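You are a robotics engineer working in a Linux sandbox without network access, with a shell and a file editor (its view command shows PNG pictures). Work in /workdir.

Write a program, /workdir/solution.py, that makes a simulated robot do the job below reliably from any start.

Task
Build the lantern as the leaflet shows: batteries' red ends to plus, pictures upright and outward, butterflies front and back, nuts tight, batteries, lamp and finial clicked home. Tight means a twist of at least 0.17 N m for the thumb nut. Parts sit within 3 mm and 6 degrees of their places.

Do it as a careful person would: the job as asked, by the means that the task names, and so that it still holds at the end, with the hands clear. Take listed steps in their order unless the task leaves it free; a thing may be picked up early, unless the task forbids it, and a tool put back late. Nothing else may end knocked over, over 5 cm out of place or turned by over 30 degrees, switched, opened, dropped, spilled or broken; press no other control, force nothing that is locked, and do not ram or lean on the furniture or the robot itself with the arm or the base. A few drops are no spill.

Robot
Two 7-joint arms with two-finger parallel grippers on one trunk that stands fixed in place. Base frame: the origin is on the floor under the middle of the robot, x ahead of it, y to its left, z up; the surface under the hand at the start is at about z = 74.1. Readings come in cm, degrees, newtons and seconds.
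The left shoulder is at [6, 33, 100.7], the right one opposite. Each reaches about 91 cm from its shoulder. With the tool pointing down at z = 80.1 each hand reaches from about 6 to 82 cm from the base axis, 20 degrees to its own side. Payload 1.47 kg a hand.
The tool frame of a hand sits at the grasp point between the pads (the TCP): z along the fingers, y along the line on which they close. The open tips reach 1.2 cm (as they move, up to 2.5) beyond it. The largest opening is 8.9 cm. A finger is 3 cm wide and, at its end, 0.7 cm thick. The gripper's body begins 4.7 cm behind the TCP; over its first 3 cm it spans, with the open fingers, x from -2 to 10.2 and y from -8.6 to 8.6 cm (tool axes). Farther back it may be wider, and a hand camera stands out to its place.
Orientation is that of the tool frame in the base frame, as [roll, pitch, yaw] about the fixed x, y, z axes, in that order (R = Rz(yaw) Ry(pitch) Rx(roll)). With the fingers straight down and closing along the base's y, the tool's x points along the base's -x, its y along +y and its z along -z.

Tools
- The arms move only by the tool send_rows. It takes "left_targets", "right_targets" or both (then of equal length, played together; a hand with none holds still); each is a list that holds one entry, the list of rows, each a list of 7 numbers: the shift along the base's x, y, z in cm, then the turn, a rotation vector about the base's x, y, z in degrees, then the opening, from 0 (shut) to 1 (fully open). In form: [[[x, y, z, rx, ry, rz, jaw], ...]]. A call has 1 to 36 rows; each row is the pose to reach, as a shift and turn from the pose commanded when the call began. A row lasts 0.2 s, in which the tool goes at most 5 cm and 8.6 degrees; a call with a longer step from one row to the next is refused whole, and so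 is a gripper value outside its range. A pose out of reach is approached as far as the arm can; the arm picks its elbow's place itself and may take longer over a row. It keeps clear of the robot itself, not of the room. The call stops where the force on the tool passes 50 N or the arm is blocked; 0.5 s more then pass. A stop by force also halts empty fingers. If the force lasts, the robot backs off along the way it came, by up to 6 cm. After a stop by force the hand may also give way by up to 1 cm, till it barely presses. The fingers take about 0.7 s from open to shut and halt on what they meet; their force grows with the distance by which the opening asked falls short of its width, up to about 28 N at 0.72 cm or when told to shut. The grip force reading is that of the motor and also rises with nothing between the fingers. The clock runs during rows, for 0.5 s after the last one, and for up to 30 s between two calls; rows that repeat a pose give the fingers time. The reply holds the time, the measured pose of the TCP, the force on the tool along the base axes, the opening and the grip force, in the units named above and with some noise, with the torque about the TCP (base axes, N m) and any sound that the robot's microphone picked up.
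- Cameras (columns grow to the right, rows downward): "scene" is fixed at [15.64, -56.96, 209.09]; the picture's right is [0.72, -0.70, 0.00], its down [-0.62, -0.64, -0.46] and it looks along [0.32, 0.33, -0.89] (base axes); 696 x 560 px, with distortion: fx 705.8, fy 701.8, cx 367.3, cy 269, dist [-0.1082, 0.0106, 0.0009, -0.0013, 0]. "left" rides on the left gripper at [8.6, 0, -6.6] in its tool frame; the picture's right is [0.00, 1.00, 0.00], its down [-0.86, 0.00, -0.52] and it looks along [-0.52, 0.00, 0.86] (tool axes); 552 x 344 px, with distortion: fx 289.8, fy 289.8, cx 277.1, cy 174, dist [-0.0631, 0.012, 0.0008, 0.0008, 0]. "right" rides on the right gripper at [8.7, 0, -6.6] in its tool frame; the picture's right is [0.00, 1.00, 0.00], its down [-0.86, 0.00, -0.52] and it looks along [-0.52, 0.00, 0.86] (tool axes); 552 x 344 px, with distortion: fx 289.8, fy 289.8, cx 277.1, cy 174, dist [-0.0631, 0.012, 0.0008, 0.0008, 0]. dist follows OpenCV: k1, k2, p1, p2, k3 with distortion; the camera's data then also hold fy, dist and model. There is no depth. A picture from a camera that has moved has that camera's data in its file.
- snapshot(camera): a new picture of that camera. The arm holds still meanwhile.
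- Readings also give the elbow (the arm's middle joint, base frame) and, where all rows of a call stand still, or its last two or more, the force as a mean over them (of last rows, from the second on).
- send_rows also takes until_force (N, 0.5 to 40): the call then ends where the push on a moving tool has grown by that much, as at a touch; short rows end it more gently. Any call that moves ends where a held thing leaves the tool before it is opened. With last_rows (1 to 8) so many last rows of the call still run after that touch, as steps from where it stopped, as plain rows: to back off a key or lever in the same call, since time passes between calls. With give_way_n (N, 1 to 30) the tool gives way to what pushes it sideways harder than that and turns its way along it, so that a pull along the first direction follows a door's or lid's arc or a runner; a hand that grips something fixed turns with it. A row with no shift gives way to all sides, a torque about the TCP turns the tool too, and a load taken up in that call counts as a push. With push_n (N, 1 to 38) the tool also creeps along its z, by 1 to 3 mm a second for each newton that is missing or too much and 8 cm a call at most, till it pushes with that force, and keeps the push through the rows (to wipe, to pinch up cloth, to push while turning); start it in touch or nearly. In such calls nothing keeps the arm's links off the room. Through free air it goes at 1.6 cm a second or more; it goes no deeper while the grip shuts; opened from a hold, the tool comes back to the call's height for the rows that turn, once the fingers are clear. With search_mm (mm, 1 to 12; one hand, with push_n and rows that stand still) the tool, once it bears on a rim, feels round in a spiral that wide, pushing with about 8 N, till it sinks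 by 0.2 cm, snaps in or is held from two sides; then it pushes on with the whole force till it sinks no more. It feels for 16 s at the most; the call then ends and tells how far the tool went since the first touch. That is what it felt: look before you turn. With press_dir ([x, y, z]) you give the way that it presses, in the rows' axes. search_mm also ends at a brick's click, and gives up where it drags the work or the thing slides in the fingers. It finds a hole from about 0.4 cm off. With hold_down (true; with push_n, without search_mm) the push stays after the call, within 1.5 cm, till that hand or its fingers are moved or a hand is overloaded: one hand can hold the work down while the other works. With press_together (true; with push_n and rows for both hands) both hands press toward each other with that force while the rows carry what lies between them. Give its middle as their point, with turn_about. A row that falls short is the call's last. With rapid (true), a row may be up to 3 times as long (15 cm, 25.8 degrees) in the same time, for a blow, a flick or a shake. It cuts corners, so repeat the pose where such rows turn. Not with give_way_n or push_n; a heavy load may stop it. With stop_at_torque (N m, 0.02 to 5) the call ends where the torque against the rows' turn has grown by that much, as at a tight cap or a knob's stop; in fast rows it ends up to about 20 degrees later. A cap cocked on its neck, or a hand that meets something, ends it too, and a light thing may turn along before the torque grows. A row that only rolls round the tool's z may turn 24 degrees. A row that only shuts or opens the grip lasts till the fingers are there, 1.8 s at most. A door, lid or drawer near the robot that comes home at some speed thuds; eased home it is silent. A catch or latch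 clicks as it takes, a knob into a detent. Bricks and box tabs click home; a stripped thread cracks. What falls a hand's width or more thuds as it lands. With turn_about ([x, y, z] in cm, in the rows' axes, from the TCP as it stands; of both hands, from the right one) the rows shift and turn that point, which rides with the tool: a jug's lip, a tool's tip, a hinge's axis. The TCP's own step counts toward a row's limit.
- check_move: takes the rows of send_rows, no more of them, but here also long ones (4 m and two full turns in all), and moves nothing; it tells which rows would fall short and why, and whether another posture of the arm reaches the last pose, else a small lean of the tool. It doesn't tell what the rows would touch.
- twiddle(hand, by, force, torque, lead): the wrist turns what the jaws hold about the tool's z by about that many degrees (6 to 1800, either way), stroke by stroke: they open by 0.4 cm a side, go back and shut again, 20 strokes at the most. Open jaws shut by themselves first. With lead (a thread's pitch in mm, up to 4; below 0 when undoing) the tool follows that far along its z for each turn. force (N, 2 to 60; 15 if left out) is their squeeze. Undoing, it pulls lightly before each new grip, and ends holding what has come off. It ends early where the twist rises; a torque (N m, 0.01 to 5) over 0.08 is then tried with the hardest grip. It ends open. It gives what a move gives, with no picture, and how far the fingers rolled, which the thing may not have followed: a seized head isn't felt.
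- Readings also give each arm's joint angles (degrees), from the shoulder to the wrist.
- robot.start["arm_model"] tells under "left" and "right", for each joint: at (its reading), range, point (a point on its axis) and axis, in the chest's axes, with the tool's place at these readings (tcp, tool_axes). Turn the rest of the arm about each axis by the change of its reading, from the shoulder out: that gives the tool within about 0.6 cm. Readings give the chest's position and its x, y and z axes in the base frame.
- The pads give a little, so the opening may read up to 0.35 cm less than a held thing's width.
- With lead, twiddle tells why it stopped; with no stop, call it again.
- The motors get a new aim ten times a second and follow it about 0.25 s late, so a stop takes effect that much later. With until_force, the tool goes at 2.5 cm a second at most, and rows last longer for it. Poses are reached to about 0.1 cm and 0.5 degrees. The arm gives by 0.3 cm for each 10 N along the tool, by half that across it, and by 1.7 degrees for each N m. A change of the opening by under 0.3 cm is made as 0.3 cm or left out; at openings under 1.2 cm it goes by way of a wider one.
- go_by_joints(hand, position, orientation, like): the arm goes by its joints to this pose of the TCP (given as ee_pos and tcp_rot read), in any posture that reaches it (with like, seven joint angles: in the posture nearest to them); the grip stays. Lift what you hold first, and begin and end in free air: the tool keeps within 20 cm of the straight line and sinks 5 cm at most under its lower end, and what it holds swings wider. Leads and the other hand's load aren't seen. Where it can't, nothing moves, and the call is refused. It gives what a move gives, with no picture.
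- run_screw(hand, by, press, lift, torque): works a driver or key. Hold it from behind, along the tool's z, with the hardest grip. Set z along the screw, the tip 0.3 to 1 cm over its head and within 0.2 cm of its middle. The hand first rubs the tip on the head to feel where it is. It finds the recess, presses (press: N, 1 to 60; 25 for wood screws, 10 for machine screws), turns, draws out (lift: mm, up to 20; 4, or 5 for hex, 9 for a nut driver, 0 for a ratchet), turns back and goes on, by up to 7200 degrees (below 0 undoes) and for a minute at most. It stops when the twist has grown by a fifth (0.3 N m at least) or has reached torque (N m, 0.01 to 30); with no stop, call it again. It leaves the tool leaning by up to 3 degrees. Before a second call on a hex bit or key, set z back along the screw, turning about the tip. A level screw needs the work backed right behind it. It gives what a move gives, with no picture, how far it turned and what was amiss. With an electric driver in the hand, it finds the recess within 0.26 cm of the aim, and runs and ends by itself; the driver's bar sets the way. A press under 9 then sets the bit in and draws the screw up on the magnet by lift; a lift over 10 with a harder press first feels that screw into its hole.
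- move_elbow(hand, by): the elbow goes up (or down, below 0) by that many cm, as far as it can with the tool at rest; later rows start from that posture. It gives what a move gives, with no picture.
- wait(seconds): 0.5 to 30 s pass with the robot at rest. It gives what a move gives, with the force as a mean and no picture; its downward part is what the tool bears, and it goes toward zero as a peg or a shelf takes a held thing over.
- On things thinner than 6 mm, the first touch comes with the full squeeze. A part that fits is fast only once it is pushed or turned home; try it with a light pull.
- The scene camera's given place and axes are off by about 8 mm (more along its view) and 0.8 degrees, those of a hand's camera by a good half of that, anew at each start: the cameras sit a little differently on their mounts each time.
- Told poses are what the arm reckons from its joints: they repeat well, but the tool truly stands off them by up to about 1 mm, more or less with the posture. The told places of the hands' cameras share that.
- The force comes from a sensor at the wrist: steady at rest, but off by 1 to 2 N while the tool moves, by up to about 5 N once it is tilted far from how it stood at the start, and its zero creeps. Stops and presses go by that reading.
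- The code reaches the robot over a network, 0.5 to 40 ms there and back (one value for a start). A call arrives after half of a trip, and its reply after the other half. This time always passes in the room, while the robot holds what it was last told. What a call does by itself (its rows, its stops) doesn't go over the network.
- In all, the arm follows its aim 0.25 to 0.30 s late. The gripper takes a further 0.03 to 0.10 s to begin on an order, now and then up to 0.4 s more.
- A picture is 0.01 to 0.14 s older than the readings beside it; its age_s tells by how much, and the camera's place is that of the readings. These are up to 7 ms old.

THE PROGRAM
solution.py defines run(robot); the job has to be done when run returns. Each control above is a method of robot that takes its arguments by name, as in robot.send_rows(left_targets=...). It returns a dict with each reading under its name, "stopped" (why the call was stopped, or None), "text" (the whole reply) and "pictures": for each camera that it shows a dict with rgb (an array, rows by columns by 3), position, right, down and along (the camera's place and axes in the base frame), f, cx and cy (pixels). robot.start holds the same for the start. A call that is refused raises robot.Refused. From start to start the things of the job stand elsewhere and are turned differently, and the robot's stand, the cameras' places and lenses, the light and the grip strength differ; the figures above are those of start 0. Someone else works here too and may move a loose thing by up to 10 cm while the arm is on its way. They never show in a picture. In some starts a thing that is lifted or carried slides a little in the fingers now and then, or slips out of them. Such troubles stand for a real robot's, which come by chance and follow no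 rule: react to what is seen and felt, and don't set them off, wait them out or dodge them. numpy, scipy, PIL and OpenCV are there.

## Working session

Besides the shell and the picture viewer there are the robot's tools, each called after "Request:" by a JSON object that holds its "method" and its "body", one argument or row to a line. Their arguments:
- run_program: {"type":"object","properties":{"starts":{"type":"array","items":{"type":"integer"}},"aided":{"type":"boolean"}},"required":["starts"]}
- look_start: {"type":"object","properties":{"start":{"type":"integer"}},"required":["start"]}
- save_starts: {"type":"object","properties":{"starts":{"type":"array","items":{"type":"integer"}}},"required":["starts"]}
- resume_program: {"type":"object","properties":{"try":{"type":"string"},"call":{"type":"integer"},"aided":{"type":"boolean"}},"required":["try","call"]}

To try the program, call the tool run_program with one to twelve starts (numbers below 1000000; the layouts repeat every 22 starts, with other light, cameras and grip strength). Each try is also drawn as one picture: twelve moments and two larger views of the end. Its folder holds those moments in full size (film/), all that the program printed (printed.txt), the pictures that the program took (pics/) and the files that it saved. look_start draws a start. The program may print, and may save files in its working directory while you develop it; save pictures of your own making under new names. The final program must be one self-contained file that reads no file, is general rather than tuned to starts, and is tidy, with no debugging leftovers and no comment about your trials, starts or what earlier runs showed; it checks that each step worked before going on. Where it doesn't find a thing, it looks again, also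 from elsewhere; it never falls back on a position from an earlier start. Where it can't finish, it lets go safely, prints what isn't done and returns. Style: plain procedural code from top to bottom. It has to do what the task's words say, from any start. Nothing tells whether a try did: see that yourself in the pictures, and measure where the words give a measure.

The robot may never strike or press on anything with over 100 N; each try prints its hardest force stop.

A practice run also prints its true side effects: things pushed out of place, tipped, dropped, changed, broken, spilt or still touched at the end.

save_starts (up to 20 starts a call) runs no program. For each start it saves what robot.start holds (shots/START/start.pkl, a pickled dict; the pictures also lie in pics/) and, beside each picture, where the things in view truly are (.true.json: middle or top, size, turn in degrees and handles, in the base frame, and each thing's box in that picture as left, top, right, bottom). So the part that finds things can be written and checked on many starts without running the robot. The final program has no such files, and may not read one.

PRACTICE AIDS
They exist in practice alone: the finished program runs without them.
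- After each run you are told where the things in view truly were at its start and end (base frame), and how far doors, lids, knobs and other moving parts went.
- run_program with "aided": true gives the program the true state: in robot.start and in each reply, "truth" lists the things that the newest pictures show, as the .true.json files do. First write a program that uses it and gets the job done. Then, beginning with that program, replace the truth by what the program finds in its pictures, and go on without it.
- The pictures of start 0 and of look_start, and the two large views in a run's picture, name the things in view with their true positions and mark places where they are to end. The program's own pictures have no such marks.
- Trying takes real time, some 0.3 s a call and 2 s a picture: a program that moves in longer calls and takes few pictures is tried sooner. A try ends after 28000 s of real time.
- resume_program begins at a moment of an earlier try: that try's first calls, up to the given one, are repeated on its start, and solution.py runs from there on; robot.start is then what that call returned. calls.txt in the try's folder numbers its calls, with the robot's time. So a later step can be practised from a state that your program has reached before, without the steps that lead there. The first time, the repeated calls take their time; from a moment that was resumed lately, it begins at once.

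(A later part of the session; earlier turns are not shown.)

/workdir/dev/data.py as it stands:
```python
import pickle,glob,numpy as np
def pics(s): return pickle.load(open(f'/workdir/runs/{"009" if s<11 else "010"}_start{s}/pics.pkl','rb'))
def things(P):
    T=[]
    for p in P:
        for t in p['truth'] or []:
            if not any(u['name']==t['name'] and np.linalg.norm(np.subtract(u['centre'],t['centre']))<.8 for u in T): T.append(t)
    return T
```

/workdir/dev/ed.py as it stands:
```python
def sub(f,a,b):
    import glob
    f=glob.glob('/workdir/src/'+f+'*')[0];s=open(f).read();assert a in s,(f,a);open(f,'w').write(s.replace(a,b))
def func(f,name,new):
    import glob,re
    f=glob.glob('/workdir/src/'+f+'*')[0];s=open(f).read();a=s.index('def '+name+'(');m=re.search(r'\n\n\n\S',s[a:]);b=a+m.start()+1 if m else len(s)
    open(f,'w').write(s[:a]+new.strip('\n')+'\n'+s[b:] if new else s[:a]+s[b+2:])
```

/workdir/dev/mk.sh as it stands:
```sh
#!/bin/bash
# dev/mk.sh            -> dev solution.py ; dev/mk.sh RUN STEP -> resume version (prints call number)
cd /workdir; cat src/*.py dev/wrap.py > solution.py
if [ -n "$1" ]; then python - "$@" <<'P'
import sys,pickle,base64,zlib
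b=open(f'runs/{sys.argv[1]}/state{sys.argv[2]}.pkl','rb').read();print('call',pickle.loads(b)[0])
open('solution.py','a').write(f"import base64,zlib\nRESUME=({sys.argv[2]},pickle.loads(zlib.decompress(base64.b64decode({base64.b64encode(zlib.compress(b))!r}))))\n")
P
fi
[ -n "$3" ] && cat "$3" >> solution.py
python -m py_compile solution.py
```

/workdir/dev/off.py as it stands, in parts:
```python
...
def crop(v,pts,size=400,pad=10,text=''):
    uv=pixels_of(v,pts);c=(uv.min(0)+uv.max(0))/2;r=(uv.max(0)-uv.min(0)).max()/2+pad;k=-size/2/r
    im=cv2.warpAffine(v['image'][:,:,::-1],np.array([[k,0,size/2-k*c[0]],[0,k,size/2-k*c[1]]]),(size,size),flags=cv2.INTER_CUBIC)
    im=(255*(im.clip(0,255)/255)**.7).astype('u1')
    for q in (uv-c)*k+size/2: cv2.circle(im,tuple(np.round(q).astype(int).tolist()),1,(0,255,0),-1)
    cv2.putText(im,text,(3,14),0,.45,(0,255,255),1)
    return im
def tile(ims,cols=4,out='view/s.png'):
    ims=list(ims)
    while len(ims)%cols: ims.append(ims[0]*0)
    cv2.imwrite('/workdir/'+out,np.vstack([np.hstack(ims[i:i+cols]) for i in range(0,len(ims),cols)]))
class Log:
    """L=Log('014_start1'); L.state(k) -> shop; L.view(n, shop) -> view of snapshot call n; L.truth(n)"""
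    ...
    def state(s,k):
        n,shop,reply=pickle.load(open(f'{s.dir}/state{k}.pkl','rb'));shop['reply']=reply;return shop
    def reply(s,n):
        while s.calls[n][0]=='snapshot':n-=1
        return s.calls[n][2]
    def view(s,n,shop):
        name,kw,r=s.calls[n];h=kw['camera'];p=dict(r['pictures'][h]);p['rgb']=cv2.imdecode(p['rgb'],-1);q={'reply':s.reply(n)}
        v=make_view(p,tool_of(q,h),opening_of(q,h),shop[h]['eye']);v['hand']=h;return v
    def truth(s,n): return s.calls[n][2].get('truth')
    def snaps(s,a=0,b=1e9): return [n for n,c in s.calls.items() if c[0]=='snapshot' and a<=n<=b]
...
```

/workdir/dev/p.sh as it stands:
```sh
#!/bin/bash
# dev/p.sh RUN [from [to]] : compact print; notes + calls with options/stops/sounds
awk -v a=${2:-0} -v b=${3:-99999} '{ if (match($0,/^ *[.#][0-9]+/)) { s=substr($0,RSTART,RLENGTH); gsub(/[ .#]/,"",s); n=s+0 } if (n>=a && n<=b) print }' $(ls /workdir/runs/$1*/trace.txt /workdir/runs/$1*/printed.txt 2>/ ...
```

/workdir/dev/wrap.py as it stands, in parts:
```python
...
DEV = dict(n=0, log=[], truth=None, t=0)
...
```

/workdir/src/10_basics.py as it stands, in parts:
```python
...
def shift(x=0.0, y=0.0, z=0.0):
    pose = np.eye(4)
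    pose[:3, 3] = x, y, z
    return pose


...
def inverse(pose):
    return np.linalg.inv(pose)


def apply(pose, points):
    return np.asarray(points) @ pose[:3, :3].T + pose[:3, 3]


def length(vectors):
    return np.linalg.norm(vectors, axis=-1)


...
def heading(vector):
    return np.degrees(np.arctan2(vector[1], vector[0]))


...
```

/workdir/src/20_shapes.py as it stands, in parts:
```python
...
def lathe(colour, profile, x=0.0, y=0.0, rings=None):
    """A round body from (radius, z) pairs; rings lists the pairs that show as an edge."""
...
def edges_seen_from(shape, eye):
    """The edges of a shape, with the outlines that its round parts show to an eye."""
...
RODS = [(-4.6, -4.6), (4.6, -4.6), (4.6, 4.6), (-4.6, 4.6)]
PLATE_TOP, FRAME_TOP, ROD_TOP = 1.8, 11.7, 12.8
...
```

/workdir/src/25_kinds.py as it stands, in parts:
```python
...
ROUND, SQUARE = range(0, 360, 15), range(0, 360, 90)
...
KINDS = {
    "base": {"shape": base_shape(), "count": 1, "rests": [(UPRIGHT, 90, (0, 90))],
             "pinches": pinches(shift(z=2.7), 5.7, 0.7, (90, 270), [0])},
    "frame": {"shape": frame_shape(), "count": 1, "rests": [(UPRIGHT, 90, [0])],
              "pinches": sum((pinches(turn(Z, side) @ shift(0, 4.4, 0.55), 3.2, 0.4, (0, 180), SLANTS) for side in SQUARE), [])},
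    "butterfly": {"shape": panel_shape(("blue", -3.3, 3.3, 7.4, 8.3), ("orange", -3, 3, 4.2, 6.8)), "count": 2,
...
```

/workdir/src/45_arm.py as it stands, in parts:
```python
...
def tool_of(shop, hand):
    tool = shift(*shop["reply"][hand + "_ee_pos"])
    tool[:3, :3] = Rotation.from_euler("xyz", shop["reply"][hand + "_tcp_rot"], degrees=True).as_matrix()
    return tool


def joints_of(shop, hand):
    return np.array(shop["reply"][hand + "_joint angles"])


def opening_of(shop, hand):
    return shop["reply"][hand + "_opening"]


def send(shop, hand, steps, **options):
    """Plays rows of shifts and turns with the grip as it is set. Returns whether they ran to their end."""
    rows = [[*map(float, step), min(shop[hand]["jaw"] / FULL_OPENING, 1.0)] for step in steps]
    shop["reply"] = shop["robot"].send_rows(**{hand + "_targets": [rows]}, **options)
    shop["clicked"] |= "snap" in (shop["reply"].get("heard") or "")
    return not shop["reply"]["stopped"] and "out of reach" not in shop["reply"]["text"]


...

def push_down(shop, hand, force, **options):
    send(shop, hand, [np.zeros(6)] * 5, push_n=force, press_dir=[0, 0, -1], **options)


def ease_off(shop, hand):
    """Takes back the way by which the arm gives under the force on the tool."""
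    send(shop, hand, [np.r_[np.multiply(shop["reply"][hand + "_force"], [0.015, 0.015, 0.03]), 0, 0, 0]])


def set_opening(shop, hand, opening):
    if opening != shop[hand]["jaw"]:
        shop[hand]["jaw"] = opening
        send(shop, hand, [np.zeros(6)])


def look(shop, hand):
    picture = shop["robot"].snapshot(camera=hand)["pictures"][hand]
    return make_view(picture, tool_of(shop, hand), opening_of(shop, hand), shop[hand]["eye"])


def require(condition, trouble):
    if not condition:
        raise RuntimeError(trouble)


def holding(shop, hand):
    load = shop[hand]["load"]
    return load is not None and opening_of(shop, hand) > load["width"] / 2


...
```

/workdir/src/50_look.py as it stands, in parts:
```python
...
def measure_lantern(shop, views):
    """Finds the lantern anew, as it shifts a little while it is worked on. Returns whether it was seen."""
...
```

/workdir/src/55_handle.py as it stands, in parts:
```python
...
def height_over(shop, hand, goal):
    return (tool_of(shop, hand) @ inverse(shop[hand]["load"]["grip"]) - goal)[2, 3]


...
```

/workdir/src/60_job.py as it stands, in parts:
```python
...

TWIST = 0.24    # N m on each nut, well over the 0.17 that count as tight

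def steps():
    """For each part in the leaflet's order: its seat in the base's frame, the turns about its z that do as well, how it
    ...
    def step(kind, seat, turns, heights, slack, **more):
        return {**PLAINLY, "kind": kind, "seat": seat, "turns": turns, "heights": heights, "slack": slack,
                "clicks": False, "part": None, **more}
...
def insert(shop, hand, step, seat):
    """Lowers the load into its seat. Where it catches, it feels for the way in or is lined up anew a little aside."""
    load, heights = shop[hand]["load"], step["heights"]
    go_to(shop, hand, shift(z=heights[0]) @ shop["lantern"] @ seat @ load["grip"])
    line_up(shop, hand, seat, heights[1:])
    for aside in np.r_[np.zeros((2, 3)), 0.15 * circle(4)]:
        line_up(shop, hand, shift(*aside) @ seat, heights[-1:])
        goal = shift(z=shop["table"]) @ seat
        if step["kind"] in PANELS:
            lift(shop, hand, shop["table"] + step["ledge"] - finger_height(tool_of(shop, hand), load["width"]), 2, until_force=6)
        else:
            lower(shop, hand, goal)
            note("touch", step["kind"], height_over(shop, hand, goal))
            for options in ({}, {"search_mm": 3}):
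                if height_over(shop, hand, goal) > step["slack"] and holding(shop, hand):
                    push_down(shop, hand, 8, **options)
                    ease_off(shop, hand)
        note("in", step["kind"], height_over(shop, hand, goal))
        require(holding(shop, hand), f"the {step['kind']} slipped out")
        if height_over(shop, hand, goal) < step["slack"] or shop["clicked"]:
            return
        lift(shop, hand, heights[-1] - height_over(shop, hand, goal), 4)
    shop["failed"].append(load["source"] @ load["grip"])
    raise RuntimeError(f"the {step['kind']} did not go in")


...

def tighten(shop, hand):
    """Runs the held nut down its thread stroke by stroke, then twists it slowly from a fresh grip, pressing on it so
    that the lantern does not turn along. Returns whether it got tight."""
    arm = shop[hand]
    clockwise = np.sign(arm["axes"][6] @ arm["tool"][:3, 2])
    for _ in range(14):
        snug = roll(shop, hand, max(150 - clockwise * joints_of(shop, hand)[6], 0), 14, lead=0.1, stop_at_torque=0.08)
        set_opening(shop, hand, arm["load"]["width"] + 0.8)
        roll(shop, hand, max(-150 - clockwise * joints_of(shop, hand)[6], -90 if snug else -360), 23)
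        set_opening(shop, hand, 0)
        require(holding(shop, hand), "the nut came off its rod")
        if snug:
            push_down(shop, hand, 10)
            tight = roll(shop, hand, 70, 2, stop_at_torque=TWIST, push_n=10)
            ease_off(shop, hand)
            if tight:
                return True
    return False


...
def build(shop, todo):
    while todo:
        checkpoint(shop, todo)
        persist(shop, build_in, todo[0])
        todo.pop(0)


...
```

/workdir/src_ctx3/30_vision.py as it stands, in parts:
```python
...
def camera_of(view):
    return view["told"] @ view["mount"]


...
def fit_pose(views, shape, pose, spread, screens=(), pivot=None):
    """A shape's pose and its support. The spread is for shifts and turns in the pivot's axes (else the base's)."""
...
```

Request:
{"method": "resume_program", "body": {
  "try": "018_start9",
  "call": 322,
  "aided": true
}}

```text
start 9: the program ran to its end; ended at 1162 s after 366 calls; force stops 0; side effects: none; picture: runs/019_start9/film.png
truly, at the start (base frame, cm): lantern base middle [43.4, 29.2, 79.4], turned 26.0 degrees; amber shade middle [70.0, -10.9, 75.6], turned -48.0 degrees; grooved post middle [64.1, 13.7, 77.6], turned -83.0 degrees; grooved post middle [57.0, 27.2, 77.6], turned -88.0 degrees; grooved post middle [60.8, 21.6, 77.6], turned -107.0 degrees; grooved post middle [61.3, 31.2, 77.6], turned -86.0 degrees; butterfly panel middle [68.7, 8.1, 78.0], turned -105.0 degrees; tulip panel middle [71.4, 18.3, 78.0], turned -105.0 degrees; butterfly panel middle [77.8, 16.7, 78.0], turned -105.0 degrees; tulip panel middle [75.1, 6.4, 78.0], turned -105.0 degrees; top frame middle [42.5, 2.2, 73.5], turned -163.0 degrees; lantern roof middle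 [64.5, -20.7, 75.5], turned -58.0 degrees; battery middle [63.1, -5.2, 73.7], turned -122.0 degrees; battery middle [42.5, 14.2, 73.7], turned -14.0 degrees; lamp unit middle [36.9, -12.4, 75.4], turned -170.0 degrees; thumb nut middle [55.0, -14.0, 73.7], turned -92.0 degrees
truly, at the end (base frame, cm): lantern base middle [42.6, 31.5, 79.4], turned -13.0 degrees; amber shade middle [42.7, 31.5, 79.7], turned -64.0 degrees; grooved post middle [48.2, 35.0, 79.0], turned -103.0 degrees; grooved post middle [37.1, 28.0, 79.0], turned -104.0 degrees; grooved post middle [46.1, 26.0, 79.0], turned 167.0 degrees; grooved post middle [39.2, 37.1, 79.0], turned -103.0 degrees; butterfly panel middle [41.6, 26.9, 79.2], turned -13.0 degrees; tulip panel middle [47.2, 30.5, 79.2], turned 77.0 degrees; butterfly panel middle [43.8, 36.1, 79.2], turned 167.0 degrees; tulip panel middle [38.1, 32.7, 79.2], turned -103.0 degrees; top frame middle [42.6, 31.5, 84.1], turned 166.0 degrees; lantern roof middle [64.5, -20.7, 75.5], turned -58.0 degrees; lamp unit middle [42.6, 31.5, 77.2], turned -13.0 degrees; thumb nut middle [37.1, 28.1, 85.3], turned -137.0 degrees; thumb nut middle [48.1, 34.9, 85.3], turned -4.0 degrees; thumb nut middle [64.0, -39.1, 73.7], turned -97.0 degrees
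```

```bash
cd /workdir && PAT='YAW|touch|in nut|STEP|TROUB|seated|twid|0.24|Error' W=250 dev/p.sh 019_start9 | sed 's/stopped in row/SIR/; s/(left hand): the torque grew by the amount asked//' | head -70
```

```text
#322 t0 === STEP 16.0 nut cpu 0.49
#336 t505 touch nut 0.99
   .339 send l {'push_n': 8, 'press_dir': [0, 0, -1], 'search_mm': 3} [41.54 23.35 87.75] F [2.4 4.5 6.7] T [0.01 0.09 0.01] o 2.28 the left tool went since the first touch: [-0.15, 0.32, -0.7]
#340 t525 in nut 0.27
#358 t568 YAW after [-100.0] [85.6] frame [-164.0] [[44.4 28.9 84.1]] tool 84.0
#363 t573 YAW before [-100.0] [85.6] frame [-164.0] [[44.4 28.9 84.1]] tool 137.6
   .364 send l {'stop_at_torque': 0.24, 'push_n': 10} [41.35 23.26 87.22] F [-3.7 1.1 8.9] T [0.15 0.06 0.08] o 2.28
#365 t581 YAW after [-169.0] [85.6] frame [-164.0] [[44.4 28.9 84.1]] tool 67.7
#368 t583 YAW after [170.0] [85.6] frame [-164.0] [[44.4 28.9 84.1]] tool 46.4
#373 t588 YAW before [169.0] [85.6] frame [-164.0] [[44.4 28.9 84.1]] tool 135.8
   .374 send l {'stop_at_torque': 0.24, 'push_n': 10} [41.35 23.21 87.21] F [-3.6 1.0 9.0] T [0.05 0.19 0.08] o 2.28
#375 t596 YAW after [100.0] [85.6] frame [-163.0] [[44.5 28.9 84.1]] tool 66.2
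#378 t598 YAW after [86.0] [85.6] frame [-164.0] [[44.4 28.9 84.1]] tool 51.6
#383 t603 YAW before [86.0] [85.6] frame [-163.0] [[44.4 28.9 84.1]] tool 136.5
   .384 send l {'stop_at_torque': 0.24, 'push_n': 10} [41.36 23.19 87.2] F [-4.7 1.5 11.6] T [0.04 0.22 0.18] o 2.24
#385 t614 YAW after [17.0] [85.5] frame [-164.0] [[44.4 28.9 84.1]] tool 66.8
#392 t626 YAW after [137.0] [85.5] frame [-164.0] [[44.3 28.9 84.1]] tool 121.3
#397 t630 YAW before [137.0] [85.5] frame [-164.0] [[44.3 28.9 84.1]] tool 138.7
   .398 send l {'stop_at_torque': 0.24, 'push_n': 10} [41.25 23.17 87.19] F [-2.6 0.4 9.8] T [0.01 0.22 0.09] o 2.28
#399 t640 YAW after [67.0] [85.5] frame [-164.0] [[44.4 29.0 84.1]] tool 68.7
#402 t642 YAW after [26.0] [85.4] frame [-164.0] [[44.4 29.0 84.1]] tool 27.5
#407 t647 YAW before [26.0] [85.4] frame [-164.0] [[44.3 28.9 84.1]] tool 117.4
   .408 send l {'stop_at_torque': 0.24, 'push_n': 10} [41.26 23.21 87.2] F [-3.0 1.5 9.6] T [0.06 0.19 0.04] o 2.28
#409 t655 YAW after [-44.0] [85.4] frame [-164.0] [[44.4 28.8 84.1]] tool 47.4
#412 t657 YAW after [-49.0] [85.4] frame [-164.0] [[44.4 28.9 84.1]] tool 42.4
#417 t662 YAW before [-49.0] [85.4] frame [-164.0] [[44.3 28.8 84.1]] tool 132.2
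   .418 send l {'stop_at_torque': 0.24, 'push_n': 10} [41.26 23.2 87.2] F [-3.6 1.4 9.6] T [0.03 0.16 0.03] o 2.28
#419 t670 YAW after [-119.0] [85.4] frame [-164.0] [[44.3 28.8 84.1]] tool 62.1
#422 t671 YAW after [-131.0] [85.4] frame [-164.0] [[44.3 28.8 84.1]] tool 50.4
#427 t676 YAW before [-131.0] [85.4] frame [-164.0] [[44.3 28.8 84.1]] tool 136.5
   .428 send l {'stop_at_torque': 0.24, 'push_n': 10} [41.24 23.19 87.2] F [-3.9 0.8 9.7] T [0.01 0.21 0.07] o 2.28
#429 t684 YAW after [159.0] [85.4] frame [-164.0] [[44.3 28.8 84.1]] tool 66.7
#432 t687 YAW after [102.0] [85.4] frame [-165.0] [[44.3 28.8 84.1]] tool 8.8
#437 t692 YAW before [102.0] [85.4] frame [-165.0] [[44.3 28.8 84.1]] tool 98.5
   .438 send l {'stop_at_torque': 0.24, 'push_n': 10} [41.22 23.17 87.19] F [-4.1 1.2 9.4] T [0.06 0.2 0.1] o 2.28
#439 t700 YAW after [32.0] [85.3] frame [-164.0] [[44.3 28.8 84.1]] tool 29.1
#442 t704 YAW after [-85.0] [85.3] frame [-165.0] [[44.3 28.8 84.1]] tool -99.9
#447 t709 YAW before [-85.0] [85.3] frame [-165.0] [[44.3 28.8 84.1]] tool -9.5
   .448 send l {'stop_at_torque': 0.24, 'push_n': 10} [41.26 23.15 87.19] F [0 0.0 1.4] T [0.01 0.11 -0.02] o 2.24 SIR 5 
#449 t711 YAW after [-87.0] [85.3] frame [-165.0] [[44.3 28.8 84.1]] tool -15.8
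#456 t717 YAW undo 0.1 True [-87.0] [85.3] frame [-165.0] [[44.3 28.8 84.1]] tool -15.1
#462 t724 YAW undo 0.14 True [-84.0] [85.3] frame [-165.0] [[44.3 28.8 84.1]] tool -11.5
#468 t729 YAW undo 0.18 True [-85.0] [85.3] frame [-165.0] [[44.3 28.8 84.1]] tool -9.9
#474 t735 YAW undo 0.22 True [-84.0] [85.3] frame [-165.0] [[44.3 28.8 84.1]] tool -7.8
#480 t745 YAW undo 0.26 True [-73.0] [85.3] frame [-165.0] [[44.3 28.8 84.1]] tool 4.0
#484 t750 YAW undone [-23.0] [85.3] frame [-164.0] [[44.2 28.7 84.1]] tool 53.7
#490 t756 YAW do 0.06 True [-26.0] [85.3] frame [-163.0] [[44.3 28.6 84.1]] tool 51.1
#496 t769 YAW do 0.1 True [-57.0] [85.3] frame [-163.0] [[44.3 28.6 84.1]] tool 19.0
#502 t780 YAW do 0.14 True [-73.0] [85.3] frame [-163.0] [[44.3 28.6 84.1]] tool 1.9
#508 t786 YAW do 0.18 True [-75.0] [85.3] frame [-163.0] [[44.3 28.6 84.1]] tool -1.0
#514 t802 YAW do 0.22 True [-103.0] [85.3] frame [-163.0] [[44.4 28.6 84.1]] tool -29.6
#520 t809 YAW do 0.26 True [-107.0] [85.3] frame [-163.0] [[44.4 28.6 84.1]] tool -33.7
#526 t815 YAW do 0.3 True [-108.0] [85.3] frame [-164.0] [[44.4 28.6 84.1]] tool -37.1
#529 t818 seated nut 0.76 [-0.03 0.03 -0.07 -0.05 -0.34 0]
#529 t818 === STEP 17.0 nut cpu 6.1
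#562 t878 touch nut 0.91
#564 t880 in nut 0.45
   .565 send l {'stop_at_torque': 0.08} [50.24 25.64 87.9] F [3.6 0.6 1.9] T [0.02 0.05 0.04] o 2.24
#594 t956 YAW after [] [] frame [-164.0] [[44.4 28.5 84.1]] tool -20.9
#599 t960 YAW before [] [] frame [-164.0] [[44.4 28.5 84.1]] tool 69.3
   .600 send l {'stop_at_torque': 0.24, 'push_n': 10} [50.21 25.55 87.21] F [0.1 -0.1 0.5] T [0.03 -0.03 -0.09] o 2.24 SIR 10 
#601 t964 YAW after [] [] frame [-169.0] [[44.8 29.0 84.1]] tool 53.3
   .603 twid l {'by': 60, 'force': 25, 'torque': 0.18, 'lead': 1.0} [50.22 25.55 87.19] F [0.2 -0.1 0.5] T [0.02 0.01 0.04] o 3.44 fingers rolled: 1.0 strokes: 2 stopped: the twist at the wrist rose to the torque asked for
#604 t976 YAW twiddle 0.18 [] [] frame [-169.0] [[44.8 29.0 84.1]] tool 51.8
   .605 twid l {'by': 60, 'force': 25, 'torque': 0.24, 'lead': 1.0} [50.24 25.58 87.19] F [0 0.1 0.6] T [0 -0.02 0.02] o 3.44 fingers rolled: 1.0 strokes: 2 stopped: the twist at the wrist rose to the torque asked for
#606 t988 YAW twiddle 0.24 [] [] frame [-169.0] [[44.8 29.0 84.1]] tool 46.3
   .607 send l  [50.24 25.58 87.19] F [0 0.1 0.6] T [0 -0.02 0.02] o 2.72
#609 t990 seated nut 0.65 [-0.12 -0.06 0.03 0.27 -0.27 0]
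#609 t990 === STEP 18.0 nut cpu 18.07
#643 t1050 touch nut 0.92
```

```bash
cd /workdir && PAT='^ ' W=250 dev/p.sh 019_start9 336 382 | sed 's/stopped in row/SIR/; s/(left hand): the torque grew by the amount asked//; s/stop_at_torque/sat/; s/send l//; s/, .press_dir.: .0, 0, -1.//' | cut -c1-130; echo;  PAT='^ ' W=250 dev/p.sh 019_start9 562 594 | sed 's/stopped in row/SIR/; s/(left hand): the torque grew by the amount asked//; s/stop_at_torque/sat/; s/send l//; s/, .press_dir.: .0, 0, -1.//' | grep -v ' o 3' | cut -c1-130; PAT='YAW|touch|in nut|STEP|TROUB|seated|twid|0.24|Error|take' W=200 dev/p.sh 019_start9 529 563;  PAT='YAW|touch|in nut|STEP|TROUB|seated|twid|0.24|Error|take' W=200 dev/p.sh 019_start9 609
```

```text
   .336  {'until_force': 6} [41.7 23.08 88.47] F [0.2 -0.1 0.7] T [0.06 0.15 0] o 2.28 STOP
   .337  {'push_n': 8} [41.7 23.07 88.46] F [-3.9 -0.6 7.2] T [0.04 0.3 0.01] o 2.28
   .338   [41.69 23.07 88.46] F [-0.4 0.2 2.9] T [0.07 0.18 0.01] o 2.28
   .339  {'push_n': 8, 'search_mm': 3} [41.54 23.35 87.75] F [2.4 4.5 6.7] T [0.01 0.09 0.01] o 2.28 the left tool went since the 
   .340   [41.5 23.38 87.75] F [3.1 3.9 2.9] T [0 -0.03 0] o 2.28
   .341  {'sat': 0.08} [41.48 23.21 87.67] F [2.4 -0.8 3.1] T [0.01 0.13 0.01] o 2.28
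   .342   [41.26 23.29 87.45] F [0.6 0 0.4] T [0.02 0.1 0] o 3.08
   .343   [41.31 23.2 87.47] F [0.7 -0.1 0.4] T [0.03 0.12 0] o 3.08
   .344   [41.32 23.23 87.49] F [1.3 1.2 0.7] T [0.03 0.09 0.02] o 2.28
   .345  {'sat': 0.08} [41.18 23.17 87.39] F [-2.4 -1.1 2.1] T [0.01 0.07 0.02] o 2.28
   .346   [41.18 23.17 87.39] F [0.7 0.1 0.5] T [0 0.11 0] o 3.04
   .347   [41.3 23.28 87.37] F [0.7 0 0.3] T [0.02 0.11 0] o 3.04
   .348   [41.28 23.23 87.39] F [0.9 0.1 0.5] T [0.02 0.12 0] o 2.24
   .349  {'sat': 0.08} [41.27 23.22 87.28] F [1.2 0.1 0.4] T [0.05 0.14 -0.01] o 2.24
   .350   [41.27 23.22 87.28] F [0.9 0 0.4] T [0.03 0.14 0.01] o 3.04
   .351   [41.36 23.23 87.29] F [0.8 0 0.4] T [0.03 0.12 -0.01] o 3.04
   .352   [41.33 23.22 87.29] F [0.8 0.1 0.4] T [0.01 0.15 0] o 2.24
   .353  {'sat': 0.08} [41.32 23.23 87.23] F [1.2 0.1 0.7] T [0.01 0.12 0.02] o 2.24
   .354   [41.32 23.23 87.23] F [0.8 0 0.6] T [0.02 0.12 0] o 3.0
   .355   [41.3 23.25 87.25] F [0.9 0.1 0.3] T [0.01 0.14 -0.01] o 3.0
   .356   [41.29 23.27 87.24] F [0.9 0.8 0.4] T [0.02 0.15 0.02] o 2.28
   .357  {'sat': 0.08} [41.32 23.28 87.24] F [0.7 0.2 0.3] T [0.03 0.08 -0.01] o 2.28 SIR 5 
   .359   [41.32 23.27 87.24] F [0.7 0.1 0.3] T [0.01 0.11 0] o 3.04
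   .360   [41.3 23.28 87.21] F [0.5 0.2 0.5] T [0 0.07 0] o 3.04
   .361   [41.3 23.27 87.24] F [0.4 -0.4 1.1] T [0.02 0.08 0.01] o 2.28
   .362  {'push_n': 10} [41.31 23.27 87.24] F [-3.7 1.1 9.6] T [0.02 0.18 0] o 2.28
   .364  {'sat': 0.24, 'push_n': 10} [41.35 23.26 87.22] F [-3.7 1.1 8.9] T [0.15 0.06 0.08] o 2.28
   .366   [41.34 23.26 87.22] F [0.1 -1.0 3.5] T [0.13 0.01 0.06] o 2.28
   .367  {'sat': 0.08} [41.35 23.26 87.22] F [1.3 -0.7 0.9] T [0.04 0.11 0.01] o 2.28 SIR 4 
   .369   [41.34 23.26 87.22] F [0.5 -0.1 0.4] T [0.03 0.09 0] o 3.04
   .370   [41.35 23.25 87.21] F [0.7 0.2 0.5] T [-0.01 0.11 -0.01] o 3.04
   .371   [41.35 23.24 87.23] F [0.5 -0.4 0.9] T [0 0.12 0.01] o 2.28
   .372  {'push_n': 10} [41.35 23.24 87.23] F [-3.8 1.0 9.6] T [0.01 0.23 -0.01] o 2.28
   .374  {'sat': 0.24, 'push_n': 10} [41.35 23.21 87.21] F [-3.6 1.0 9.0] T [0.05 0.19 0.08] o 2.28
   .376   [41.35 23.21 87.21] F [0.2 -1.2 3.6] T [0.05 0.14 0.06] o 2.28
   .377  {'sat': 0.08} [41.34 23.21 87.22] F [1.1 -0.8 0.6] T [0.02 0.08 0.01] o 2.28 SIR 3 
   .379   [41.34 23.21 87.22] F [0.6 0.2 0.5] T [-0.01 0.09 0.01] o 3.04
   .380   [41.34 23.22 87.2] F [0.6 -0.1 0.5] T [0.03 0.09 0] o 3.04
   .381   [41.36 23.22 87.22] F [1.1 0 0.8] T [0.02 0.1 0.03] o 2.24
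   .382  {'push_n': 10} [41.36 23.22 87.22] F [-3.6 1.1 9.7] T [0.07 0.16 0.01] o 2.24

   .562  {'until_force': 6} [50.14 25.64 88.41] F [-0.2 -0.1 0.1] T [0.01 0.02 0.01] o 2.24 STOP
   .563  {'push_n': 8} [50.16 25.59 87.95] F [-4.0 -0.9 7.1] T [0.06 0.16 0.03] o 2.24
   .564   [50.13 25.58 87.95] F [-1.5 -0.5 2.9] T [0.05 0.05 0.03] o 2.24
   .565  {'sat': 0.08} [50.24 25.64 87.9] F [3.6 0.6 1.9] T [0.02 0.05 0.04] o 2.24
   .568   [50.14 25.64 87.73] F [0.4 -0.3 0.5] T [0.07 0.02 0.03] o 2.24
   .569  {'sat': 0.08} [50.11 25.56 87.67] F [0.5 -0.1 0.3] T [0.07 0.03 0.03] o 2.24
   .572   [50.13 25.64 87.68] F [0 -0.9 0.3] T [0.04 0.01 0.03] o 2.24
   .573  {'sat': 0.08} [50.08 25.5 87.62] F [0.6 -3.0 0.5] T [0.05 0.02 0.05] o 2.24
   .576   [50.06 25.6 87.56] F [0.1 -0.4 0.7] T [0.04 0.03 0.04] o 2.24
   .577  {'sat': 0.08} [50.09 25.63 87.49] F [0.3 -0.2 0.6] T [0.07 0.02 0.02] o 2.24
   .580   [50.14 25.61 87.5] F [0.9 0.4 0.5] T [0.02 0.02 0.04] o 2.24
   .581  {'sat': 0.08} [50.12 25.57 87.42] F [1.1 -0.2 0.7] T [0.06 0.01 0] o 2.24
   .584   [50.14 25.63 87.42] F [1.9 -0.5 0.6] T [0.04 0.05 0.03] o 2.24
   .585  {'sat': 0.08} [50.07 25.53 87.32] F [-1.2 -2.1 1.0] T [0.05 0.01 0] o 2.24
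   .588   [50.12 25.63 87.37] F [0.5 -0.2 0.5] T [0.01 0.03 0.01] o 2.28
   .589  {'sat': 0.08} [50.11 25.57 87.27] F [-1.2 -2.2 1.0] T [0 0.04 0.05] o 2.28
   .592   [50.15 25.61 87.27] F [2.8 0.3 0.6] T [-0.02 0.06 0.04] o 2.28
   .593  {'sat': 0.08} [50.08 25.5 87.22] F [-1.8 0.3 1.5] T [-0.07 0.01 -0.11] o 2.24 SIR 14 
#529 t818 seated nut 0.76 [-0.03 0.03 -0.07 -0.05 -0.34 0]
#529 t818 === STEP 17.0 nut cpu 6.1
#529 t818 take nut right 6.19 tilt 0.2 0 2.24 [53.01 -37.29 73.06]
#547 t853 take nut left 4.48 tilt 0 0.0 2.24 [42.0 0 73.06]
#562 t878 touch nut 0.91
#609 t990 seated nut 0.65 [-0.12 -0.06 0.03 0.27 -0.27 0]
#609 t990 === STEP 18.0 nut cpu 18.07
#609 t990 take nut right 6.88 tilt 0.14 0 2.24 [63.35 -29.31 73.02]
#627 t1025 take nut left 4.68 tilt 0 0.0 2.24 [42.0 0 73.06]
#643 t1050 touch nut 0.92
   .646 send l {'push_n': 8, 'press_dir': [0, 0, -1], 'search_mm': 3} [48.23 34.73 87.9] F [-3.3 -6.4 8.7] T [-0.23 0.06 0.01] o 2.2 the left tool went since the first touch: [-0.03, 0.24, -0.55]
#647 t1070 in nut 0.34
#677 t1148 YAW after [] [] frame [166.0] [[42.6 31.4 84.1]] tool -57.6
#682 t1152 YAW before [] [] frame [166.0] [[42.6 31.4 84.1]] tool 32.8
   .683 send l {'stop_at_torque': 0.24, 'push_n': 10} [48.17 34.97 87.19] F [0.3 -0.3 1.3] T [0.04 0.01 0.05] o 2.24 stopped in row 15 (left hand): the torque grew by the amount asked
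#684 t1159 YAW after [] [] frame [166.0] [[42.6 31.5 84.1]] tool 6.2
#688 t1162 seated nut 0.63 [-0.03 0 -0.08 0.22 -0.16 0]
```

```bash
cd /workdir && PAT='.' W=250 dev/p.sh 019_start9 636 688 | sed 's/stopped in row/SIR/; s/(left hand): the torque grew by the amount asked//; s/stop_at_torque/sat/; s/send l//; s/, .press_dir.: .0, 0, -1.//' | cut -c1-130; cat > dev/t.py <<'E'
exec(open('/workdir/dev/off.py').read())
L=Log('019_start9')
for n in L.snaps(600,700): print(n,[(t['name'][:7],t['yaw'],t['centre'][:2]) for t in L.truth(n) if 'frame' in t['name'] or 'base' in t['name']],end=' | ')
E
python dev/t.py | cut -c1-900
```

```text
   .636   [42.27 0.09 78.78] F [0.2 0.1 0.2] T [0 0.01 0.01] o 2.24
   .637   [42.28 0.04 88.07] F [0.2 0.5 0.1] T [-0.06 0.03 0.03] o 2.24
   .638 go_b l  [48.33 34.69 93.6] F [0.3 -0.2 0.4] T [0.04 0.03 0.03] o 2.24
#639 t1046 load nut 0.77 [-0.03 -0.01 0.06 0.02 0.34 0]
#639 t1046 lantern 0.59 [-0.07 0.04 -0.02 0 0.0 -1.18]
   .640   [48.26 34.6 89.86] F [0.1 -0.1 0.1] T [0.03 -0.01 0.03] o 2.24
#641 t1048 load nut 0.7 [-0.03 0 0.0 0.01 -0.05 -0.01]
#641 t1048 lantern 0.59 [-0.01 -0.01 -0.06 0 0.0 0.07]
   .642   [48.29 34.54 89.95] F [0 0.1 0.3] T [0 0.0 0.03] o 2.24
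   .643  {'until_force': 6} [48.23 34.5 88.46] F [-0.2 0 0.5] T [0 0.01 0.03] o 2.24 STOP
#643 t1050 touch nut 0.92
   .644  {'push_n': 8} [48.23 34.49 88.45] F [-3.2 0.1 7.0] T [0.01 0.1 0.03] o 2.24
   .645   [48.23 34.49 88.45] F [-0.9 0.2 3.0] T [0.01 0.04 0.03] o 2.24
   .646  {'push_n': 8, 'search_mm': 3} [48.23 34.73 87.9] F [-3.3 -6.4 8.7] T [-0.23 0.06 0.01] o 2.2 the left tool went since the
   .647   [48.08 34.67 87.88] F [-2.3 -5.7 3.5] T [-0.17 -0.04 0.01] o 2.2
#647 t1070 in nut 0.34
   .648  {'sat': 0.08} [47.98 34.88 87.77] F [-3.1 -3.3 2.1] T [0.01 0.03 0.03] o 2.2
   .649   [47.94 34.88 87.77] F [0.2 -0.2 0.6] T [0.04 0.01 0.02] o 3.0
   .650   [48.16 34.98 87.75] F [0.1 -0.1 1.1] T [0.04 0 0.02] o 3.04
   .651   [48.07 34.73 87.74] F [-1.3 -3.6 1.2] T [-0.01 0.03 0.06] o 2.24
   .652  {'sat': 0.08} [48.17 35.0 87.69] F [2.6 1.1 0.8] T [0.11 0.02 0.05] o 2.24
   .653   [48.14 34.96 87.67] F [0.1 -0.2 0.8] T [0.04 0 0.03] o 3.04
   .654   [48.09 34.97 87.59] F [0.3 -0.1 0.3] T [0.02 0.03 0.03] o 3.04
   .655   [48.09 34.86 87.62] F [-1.2 -2.3 1.2] T [0.01 0 0.05] o 2.24
   .656  {'sat': 0.08} [48.08 34.96 87.52] F [-3.3 -1.3 1.8] T [0.02 0.06 0.05] o 2.24
   .657   [48.1 35.02 87.56] F [0.1 -0.2 0.5] T [0.06 0 0.04] o 3.04
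   .658   [48.13 34.97 87.55] F [0.2 -0.2 0.5] T [0.05 0.01 0.04] o 3.04
   .659   [48.13 34.9 87.56] F [-0.8 -1.7 1.1] T [0.02 0.02 0.06] o 2.24
   .660  {'sat': 0.08} [48.12 35.01 87.48] F [0.2 -0.2 0.7] T [0.23 0.16 0.05] o 2.24
   .661   [48.12 35.01 87.48] F [0.3 -0.1 0.7] T [0.03 0.01 0.03] o 3.04
   .662   [48.11 34.96 87.52] F [0.2 -0.3 0.5] T [0.06 0 0.03] o 3.04
   .663   [48.11 34.96 87.53] F [-0.3 -0.6 0.7] T [0.02 0 0.05] o 2.24
   .664  {'sat': 0.08} [48.14 34.99 87.45] F [0 -0.3 0.8] T [0.05 0.01 0.02] o 2.24
   .665   [48.14 34.99 87.45] F [0.1 -0.2 0.8] T [0.04 0 0.03] o 3.04
   .666   [48.11 34.99 87.44] F [0.3 -0.1 0.5] T [0.04 0.03 0.04] o 3.04
   .667   [48.11 34.97 87.46] F [0.4 -0.5 0.5] T [0.08 0 0.05] o 2.24
   .668  {'sat': 0.08} [48.07 34.97 87.38] F [0.3 -0.5 0.7] T [0.07 0.04 0.01] o 2.24
   .669   [48.07 34.97 87.38] F [0.2 -0.2 0.7] T [0.05 0.01 0.02] o 3.04
   .670   [48.14 34.96 87.32] F [0.5 -0.1 0.7] T [0.04 0.05 0.03] o 3.04
   .671   [48.16 34.95 87.35] F [0.1 -0.4 0.8] T [0.04 0.01 0.03] o 2.24
   .672  {'sat': 0.08} [48.16 34.99 87.25] F [0 0.0 0.8] T [0.03 0.01 0.06] o 2.24
   .673   [48.17 34.99 87.25] F [0.1 0 0.9] T [0.03 0 0.03] o 3.04
   .674   [48.15 34.95 87.26] F [-0.1 -0.2 0.7] T [0.05 -0.02 0.03] o 3.04
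   .675   [48.16 34.95 87.25] F [0.2 -0.1 0.7] T [0.08 -0.03 0.05] o 2.24
   .676  {'sat': 0.08} [48.11 34.97 87.21] F [-0.3 0.4 0.9] T [0 0.0 -0.08] o 2.24 SIR 16 
#677 t1148 YAW after [] [] frame [166.0] [[42.6 31.4 84.1]] tool -57.6
   .678   [48.1 34.97 87.22] F [-0.1 -0.1 0.4] T [0.03 -0.02 0.04] o 3.04
   .679   [48.11 34.99 87.23] F [0.1 -0.1 0.7] T [0.04 0 0.04] o 3.04
   .680   [48.13 34.98 87.24] F [0.7 -0.5 1.0] T [0.01 0.01 -0.02] o 2.24
   .681  {'push_n': 10} [48.14 34.98 87.24] F [-4.4 -0.3 10.7] T [0.03 0.08 0.05] o 2.24
#682 t1152 YAW before [] [] frame [166.0] [[42.6 31.4 84.1]] tool 32.8
   .683  {'sat': 0.24, 'push_n': 10} [48.17 34.97 87.19] F [0.3 -0.3 1.3] T [0.04 0.01 0.05] o 2.24 SIR 15 
#684 t1159 YAW after [] [] frame [166.0] [[42.6 31.5 84.1]] tool 6.2
   .685   [48.17 34.97 87.19] F [0.5 -0.4 0.8] T [-0.02 -0.02 0.01] o 2.24
   .686   [48.16 34.97 87.18] F [0.1 -0.1 0.5] T [0.03 -0.01 0.04] o 2.72
   .687   [48.19 34.97 93.25] F [0 -0.2 0.6] T [0.05 -0.02 0.02] o 2.72
#688 t1162 lantern 0.1 [-0.21 0.01 0 0 0.0 0.41]
#688 t1162 lantern 0.12 [0.38 1.1 -0.01 0 0 1.13]
#688 t1162 lantern 0.18 [-1.6 2.79 -0.08 0 0.0 -18.85]
#688 t1162 lantern 0.61 [0.06 0.05 -0.05 0 0.0 -6.07]
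#688 t1162 seated nut 0.63 [-0.03 0 -0.08 0.22 -0.16 0]
#688 t1162 END cpu 27.55
601 [('lantern', 12.0, [44.7, 29.0]), ('top fra', -169.0, [44.8, 29.0])] | 604 [('lantern', 12.0, [44.7, 29.0]), ('top fra', -169.0, [44.8, 29.0])] | 606 [('lantern', 12.0, [44.7, 29.1]), ('top fra', -169.0, [44.8, 29.0])] | 609 [('lantern', 12.0, [44.7, 29.1]), ('top fra', -169.0, [44.8, 29.0])] | 613 [('lantern', 12.0, [44.7, 29.1]), ('top fra', -169.0, [44.8, 29.0])] | 615 [('lantern', 12.0, [44.7, 29.1]), ('top fra', -169.0, [44.8, 29.0])] | 622 [('lantern', 12.0, [44.7, 29.1]), ('top fra', -169.0, [44.8, 29.0])] | 631 [('lantern', 12.0, [44.7, 29.1]), ('top fra', -169.0, [44.8, 29.0])] | 633 [('lantern', 12.0, [44.7, 29.1]), ('top fra', -169.0, [44.8, 29.0])] | 639 [('lantern', 12.0, [44.7, 29.1]), ('top fra', -169.0, [44.8, 29.0])] | 641 [('lantern', 12.0, [44.7, 29.1]), ('top fra', -169.0, [44.8, 29.0])] | 677 [('lantern', -13.0, [42.6, 31.5]), ('top fra', 166.0, [42.6, 31.4])] | 
```

```bash
cd /workdir && cat > dev/t.py <<'E'
exec(open('/workdir/dev/off.py').read())
import re
def note(*a):pass
TIP=lathe(None,[(0.25,-1.0),(0.25,0)],rings=[1])
ims=[]
for run in ('018_start2','018_start5','018_start14','018_start9','019_start9'):
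    L=Log(run)
    st=[(int(m[0]),int(m[1])) for m in re.findall(r'#(\d+) t\d+ === STEP (\d+)',L.txt)]
    for n,h in re.findall(r'#(\d+) t\d+ touch nut (\S+)',L.txt)[:4 if run!='018_start9' else 1]:
        n=int(n);k=[k for m,k in st if m<n][-1];sh=L.state(k)
        a,b=L.snaps(0,n)[-2:];out=[]
        tool=tool_of({'reply':L.reply(n)},L.calls[a][1]['camera'])
        for m in (a,b):
            v=L.view(m,sh);measure_lantern(sh,[v])
            rod=min([sh['lantern']@shift(x,y,ROD_TOP) for x,y in RODS],key=lambda p:length(p[:2,3]-tool[:2,3]))
            nut,s=fit_pose([v],KINDS['nut']['shape'],shift(*apply(v['tool'],[0,0,2.85])),[.1,.1,.2,.5,.5,0])
            p,s2=fit_pose([v],TIP,rod,[.1,.1,0,0,0,0],[(KINDS['nut']['shape'],nut)])
            end=tool@inverse(v['tool'])@nut;R=tool[:2,:2].T
            out+=[R@(end-rod)[:2,3],R@(end-p)[:2,3],round(s2,2),'|']
            if len(ims)<12: ims.append(crop(v,apply(p,edges_seen_from(TIP,apply(inverse(p),camera_of(v)[:3,3]))[:,:3]),250,12))
        print(run[2:],h,*out)
tile(ims,6)
E
python dev/t.py | cut -c1-200
```

```text
8_start2 0.89 [0.02 0.04] [0.06 0.02] 0.42 | [-0.01  0.03] [-0.01  0.03] 0.0 |
8_start2 0.88 [-0.02  0.  ] [0.   0.02] 0.53 | [-0.04 -0.04] [-0.04 -0.04] 0.0 |
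8_start5 0.35 [ 0.02 -0.07] [ 0.1 -0. ] 0.57 | [ 0.08 -0.02] [0.08 0.06] 0.25 |
8_start5 0.32 [-0.15 -0.  ] [-0.15 -0.04] 0.51 | [-0.12  0.04] [-0.12  0.04] 0.0 |
8_start5 0.94 [0.1  0.13] [0.1 0.1] 0.56 | [0.07 0.03] [0.07 0.03] 0.0 |
8_start5 0.41 [ 0.03 -0.12] [ 0.09 -0.1 ] 0.56 | [-0.   -0.03] [ 0.03 -0.07] 0.24 |
8_start14 0.16 [-0.04 -0.16] [-0.06 -0.17] 0.55 | [-0.01 -0.14] [-0.01 -0.14] 0.0 |
8_start14 0.85 [-0.07  0.01] [-0.04 -0.  ] 0.58 | [-0.09  0.03] [-0.09  0.03] 0.0 |
8_start14 0.49 [0.04 0.02] [0.08 0.03] 0.66 | [-0.01 -0.02] [-0.01 -0.02] 0.0 |
8_start14 0.98 [ 0.11 -0.1 ] [ 0.17 -0.2 ] 0.42 | [ 0.08 -0.09] [ 0.08 -0.09] 0.0 |
8_start9 1.04 [0.06 0.05] [0.04 0.03] 0.28 | [0.02 0.  ] [-0.02 -0.09] 0.27 |
9_start9 0.99 [-0.05  0.05] [-0.1   0.04] 0.22 | [-0.02  0.03] [-0.06 -0.  ] 0.22 |
9_start9 0.91 [-0.03 -0.05] [-0.02 -0.02] 0.39 | [-0.03 -0.06] [ 0.12 -0.08] 0.25 |
9_start9 0.92 [-0.11  0.02] [-0.17  0.02] 0.29 | [-0.05  0.03] [ 0.09 -0.01] 0.3 |
```

View /workdir/view/s.png

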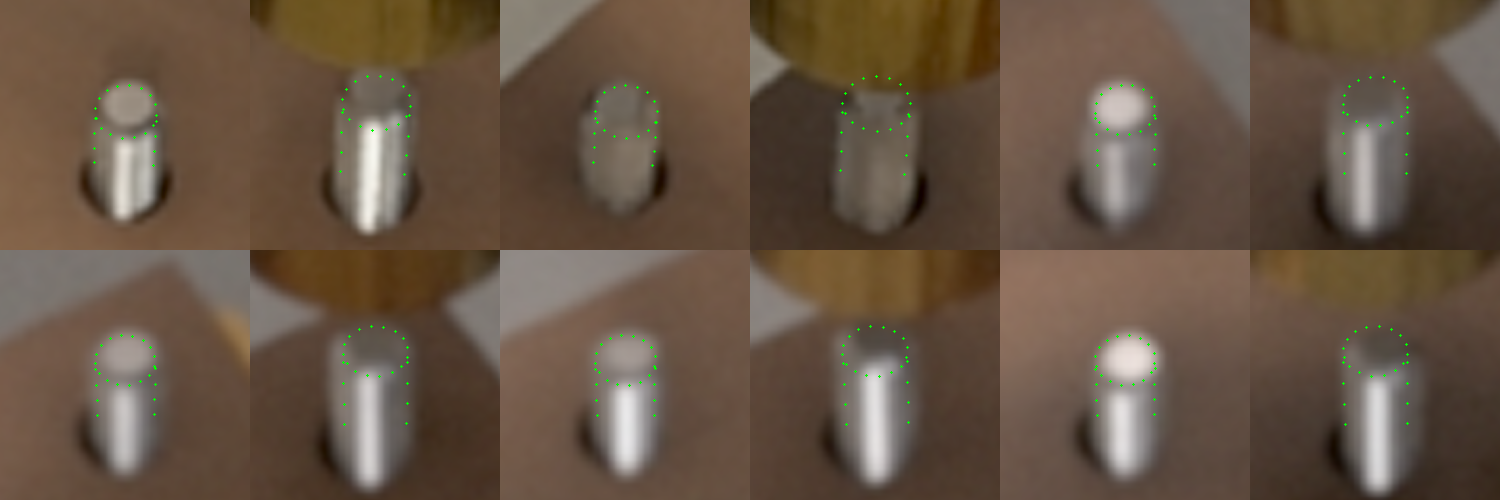

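```bash
cd /workdir
cat > dev/e.py <<'E'
exec(open('/workdir/dev/ed.py').read())
func('45','push_down','''def push_down(shop, hand, force, twists=(0,) * 5, **options):
    send(shop, hand, [[0, 0, 0, 0, 0, twist] for twist in twists], push_n=force, press_dir=[0, 0, -1], **options)
''')
sub('60','''            for options in ({}, {"search_mm": 3}):
                if height_over(shop, hand, goal) > step["slack"] and holding(shop, hand):
                    push_down(shop, hand, 8, **options)
''','''            wiggle = np.array([0, 1, 2, 1, 0, -1, -2, -1] * 2 + [0]) * (7 if step["turns"] == ROUND else 1)
            for force, options in ((5, {"twists": wiggle}), (8, {"search_mm": 3})):
                if height_over(shop, hand, goal) > step["slack"] and holding(shop, hand):
                    push_down(shop, hand, force, **options)
''')
func('60','roll','')
func('60','tighten','''def tighten(shop, hand):
    """Runs the held nut down its thread, then twists it slowly, pressing on it so that the lantern does not turn along.
    Returns whether it got tight."""
    for _ in range(6):
        shop["reply"] = shop["robot"].twiddle(hand=hand, by=1800, force=25, torque=SNUG, lead=1.0)
        snug, shop[hand]["jaw"] = "rose" in shop["reply"]["text"], opening_of(shop, hand)
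        set_opening(shop, hand, 0)
        require(holding(shop, hand), "the nut came off its rod")
        if snug:
            push_down(shop, hand, 15)
            push_down(shop, hand, 15, -1.5 * np.arange(1, 37), stop_at_torque=TIGHT)
            if "torque" in (shop["reply"]["stopped"] or ""):
                return True
            ease_off(shop, hand)
    return False
''')
sub('60','TWIST = 0.24    # N m on each nut, well over the 0.17 that count as tight','SNUG, TIGHT = 0.15, 0.32    # N m at the wrist; the nut must get 0.17, and friction and noise add to that')
E
python dev/e.py; cat > dev/x_nut.py <<'E'
def nutyaw(shop,hand,tag):
    look(shop,hand);p=tool_of(shop,hand)[:3,3]
    n=[t for t in DEV['truth'] if 'nut' in t['name'] and length(np.array(t['centre'][:2])-p[:2])<1]
    b=[t for t in DEV['truth'] if 'frame' in t['name']]
    note('YAW',tag,[t['yaw'] for t in n],[t['centre'][2] for t in n],'frame',[t['yaw'] for t in b],[t['centre'] for t in b],'tool',heading(tool_of(shop,hand)[:3,0]),joints_of(shop,hand)[6])
_push=push_down
def push_down(shop,hand,force,*a,**o):
    if 'stop_at_torque' in o: nutyaw(shop,hand,'before')
    _push(shop,hand,force,*a,**o)
_tighten=tighten
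NUT=[0]
def tighten(shop,hand):
    nutyaw(shop,hand,'start')
    r=_tighten(shop,hand);NUT[0]+=1;nutyaw(shop,hand,'end')
    if NUT[0] in (1,3):
        for tq in (.36,.42,.5,.6,.75):
            set_opening(shop,hand,3.04);send(shop,hand,[[0,0,0,0,0,20]]);set_opening(shop,hand,0);_push(shop,hand,20)
            _push(shop,hand,20,-1.5*np.arange(1,37),stop_at_torque=tq);s=shop['reply']['stopped'];nutyaw(shop,hand,f'do {tq} {bool(s)}')
            if not s: break
    return r
def resumed(shop,k): build(shop,steps()[k:k+3])
E
dev/mk.sh 018_start2 13 dev/x_nut.py
```

```text
call 362
```

Request:
{"method": "resume_program", "body": {
  "try": "018_start2",
  "call": 362,
  "aided": true
}}

```text
start 2: the program ran to its end; ended at 1197 s after 136 calls; force stops 0; side effects: none; picture: runs/020_start2/film.png
truly, at the start (base frame, cm): lantern base middle [65.7, -3.4, 80.7], turned -83.0 degrees; amber shade middle [54.0, -40.0, 76.9], turned 99.0 degrees; grooved post middle [59.1, 16.2, 78.9], turned -114.0 degrees; grooved post middle [66.3, 13.1, 78.9], turned -86.0 degrees; grooved post middle [67.0, 19.4, 78.9], turned -69.0 degrees; grooved post middle [63.0, 27.2, 78.9], turned -81.0 degrees; butterfly panel middle [74.9, 2.3, 79.3], turned -82.0 degrees; tulip panel middle [73.4, 12.8, 79.3], turned -82.0 degrees; butterfly panel middle [79.9, 13.7, 79.3], turned -82.0 degrees; tulip panel middle [81.4, 3.2, 79.3], turned -82.0 degrees; top frame middle [76.5, -19.4, 74.8], turned -78.0 degrees; lantern roof middle [79.1, -40.3, 76.9], turned -168.0 degrees; battery middle [70.8, 30.1, 75.0], turned 98.0 degrees; battery middle [49.9, -10.0, 75.0], turned -76.0 degrees; lamp unit middle [51.3, -21.9, 76.7], turned -154.0 degrees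; thumb nut middle [63.5, -18.8, 75.0], turned -162.0 degrees
truly, at the end (base frame, cm): lantern base middle [39.0, 4.4, 80.7], turned -99.0 degrees; amber shade middle [39.1, 4.4, 81.0], turned 112.0 degrees; grooved post middle [35.2, 9.6, 80.3], turned 81.0 degrees; grooved post middle [33.8, 0.5, 80.3], turned -9.0 degrees; grooved post middle [44.3, 8.2, 80.3], turned -9.0 degrees; grooved post middle [42.9, -0.9, 80.3], turned -99.0 degrees; butterfly panel middle [34.4, 5.2, 80.5], turned -99.0 degrees; tulip panel middle [38.3, -0.3, 80.5], turned -9.0 degrees; butterfly panel middle [43.7, 3.7, 80.5], turned 81.0 degrees; tulip panel middle [39.8, 9.0, 80.5], turned 171.0 degrees; top frame middle [39.0, 4.4, 85.4], turned 171.0 degrees; lantern roof middle [79.1, -40.3, 76.9], turned -168.0 degrees; battery middle [40.5, 4.1, 77.2], turned -100.0 degrees; thumb nut middle [35.2, 9.6, 86.6], turned -39.0 degrees; thumb nut middle [42.9, -0.9, 86.6], turned -94.0 degrees; thumb nut middle [33.8, 0.5, 86.6], turned 135.0 degrees
```

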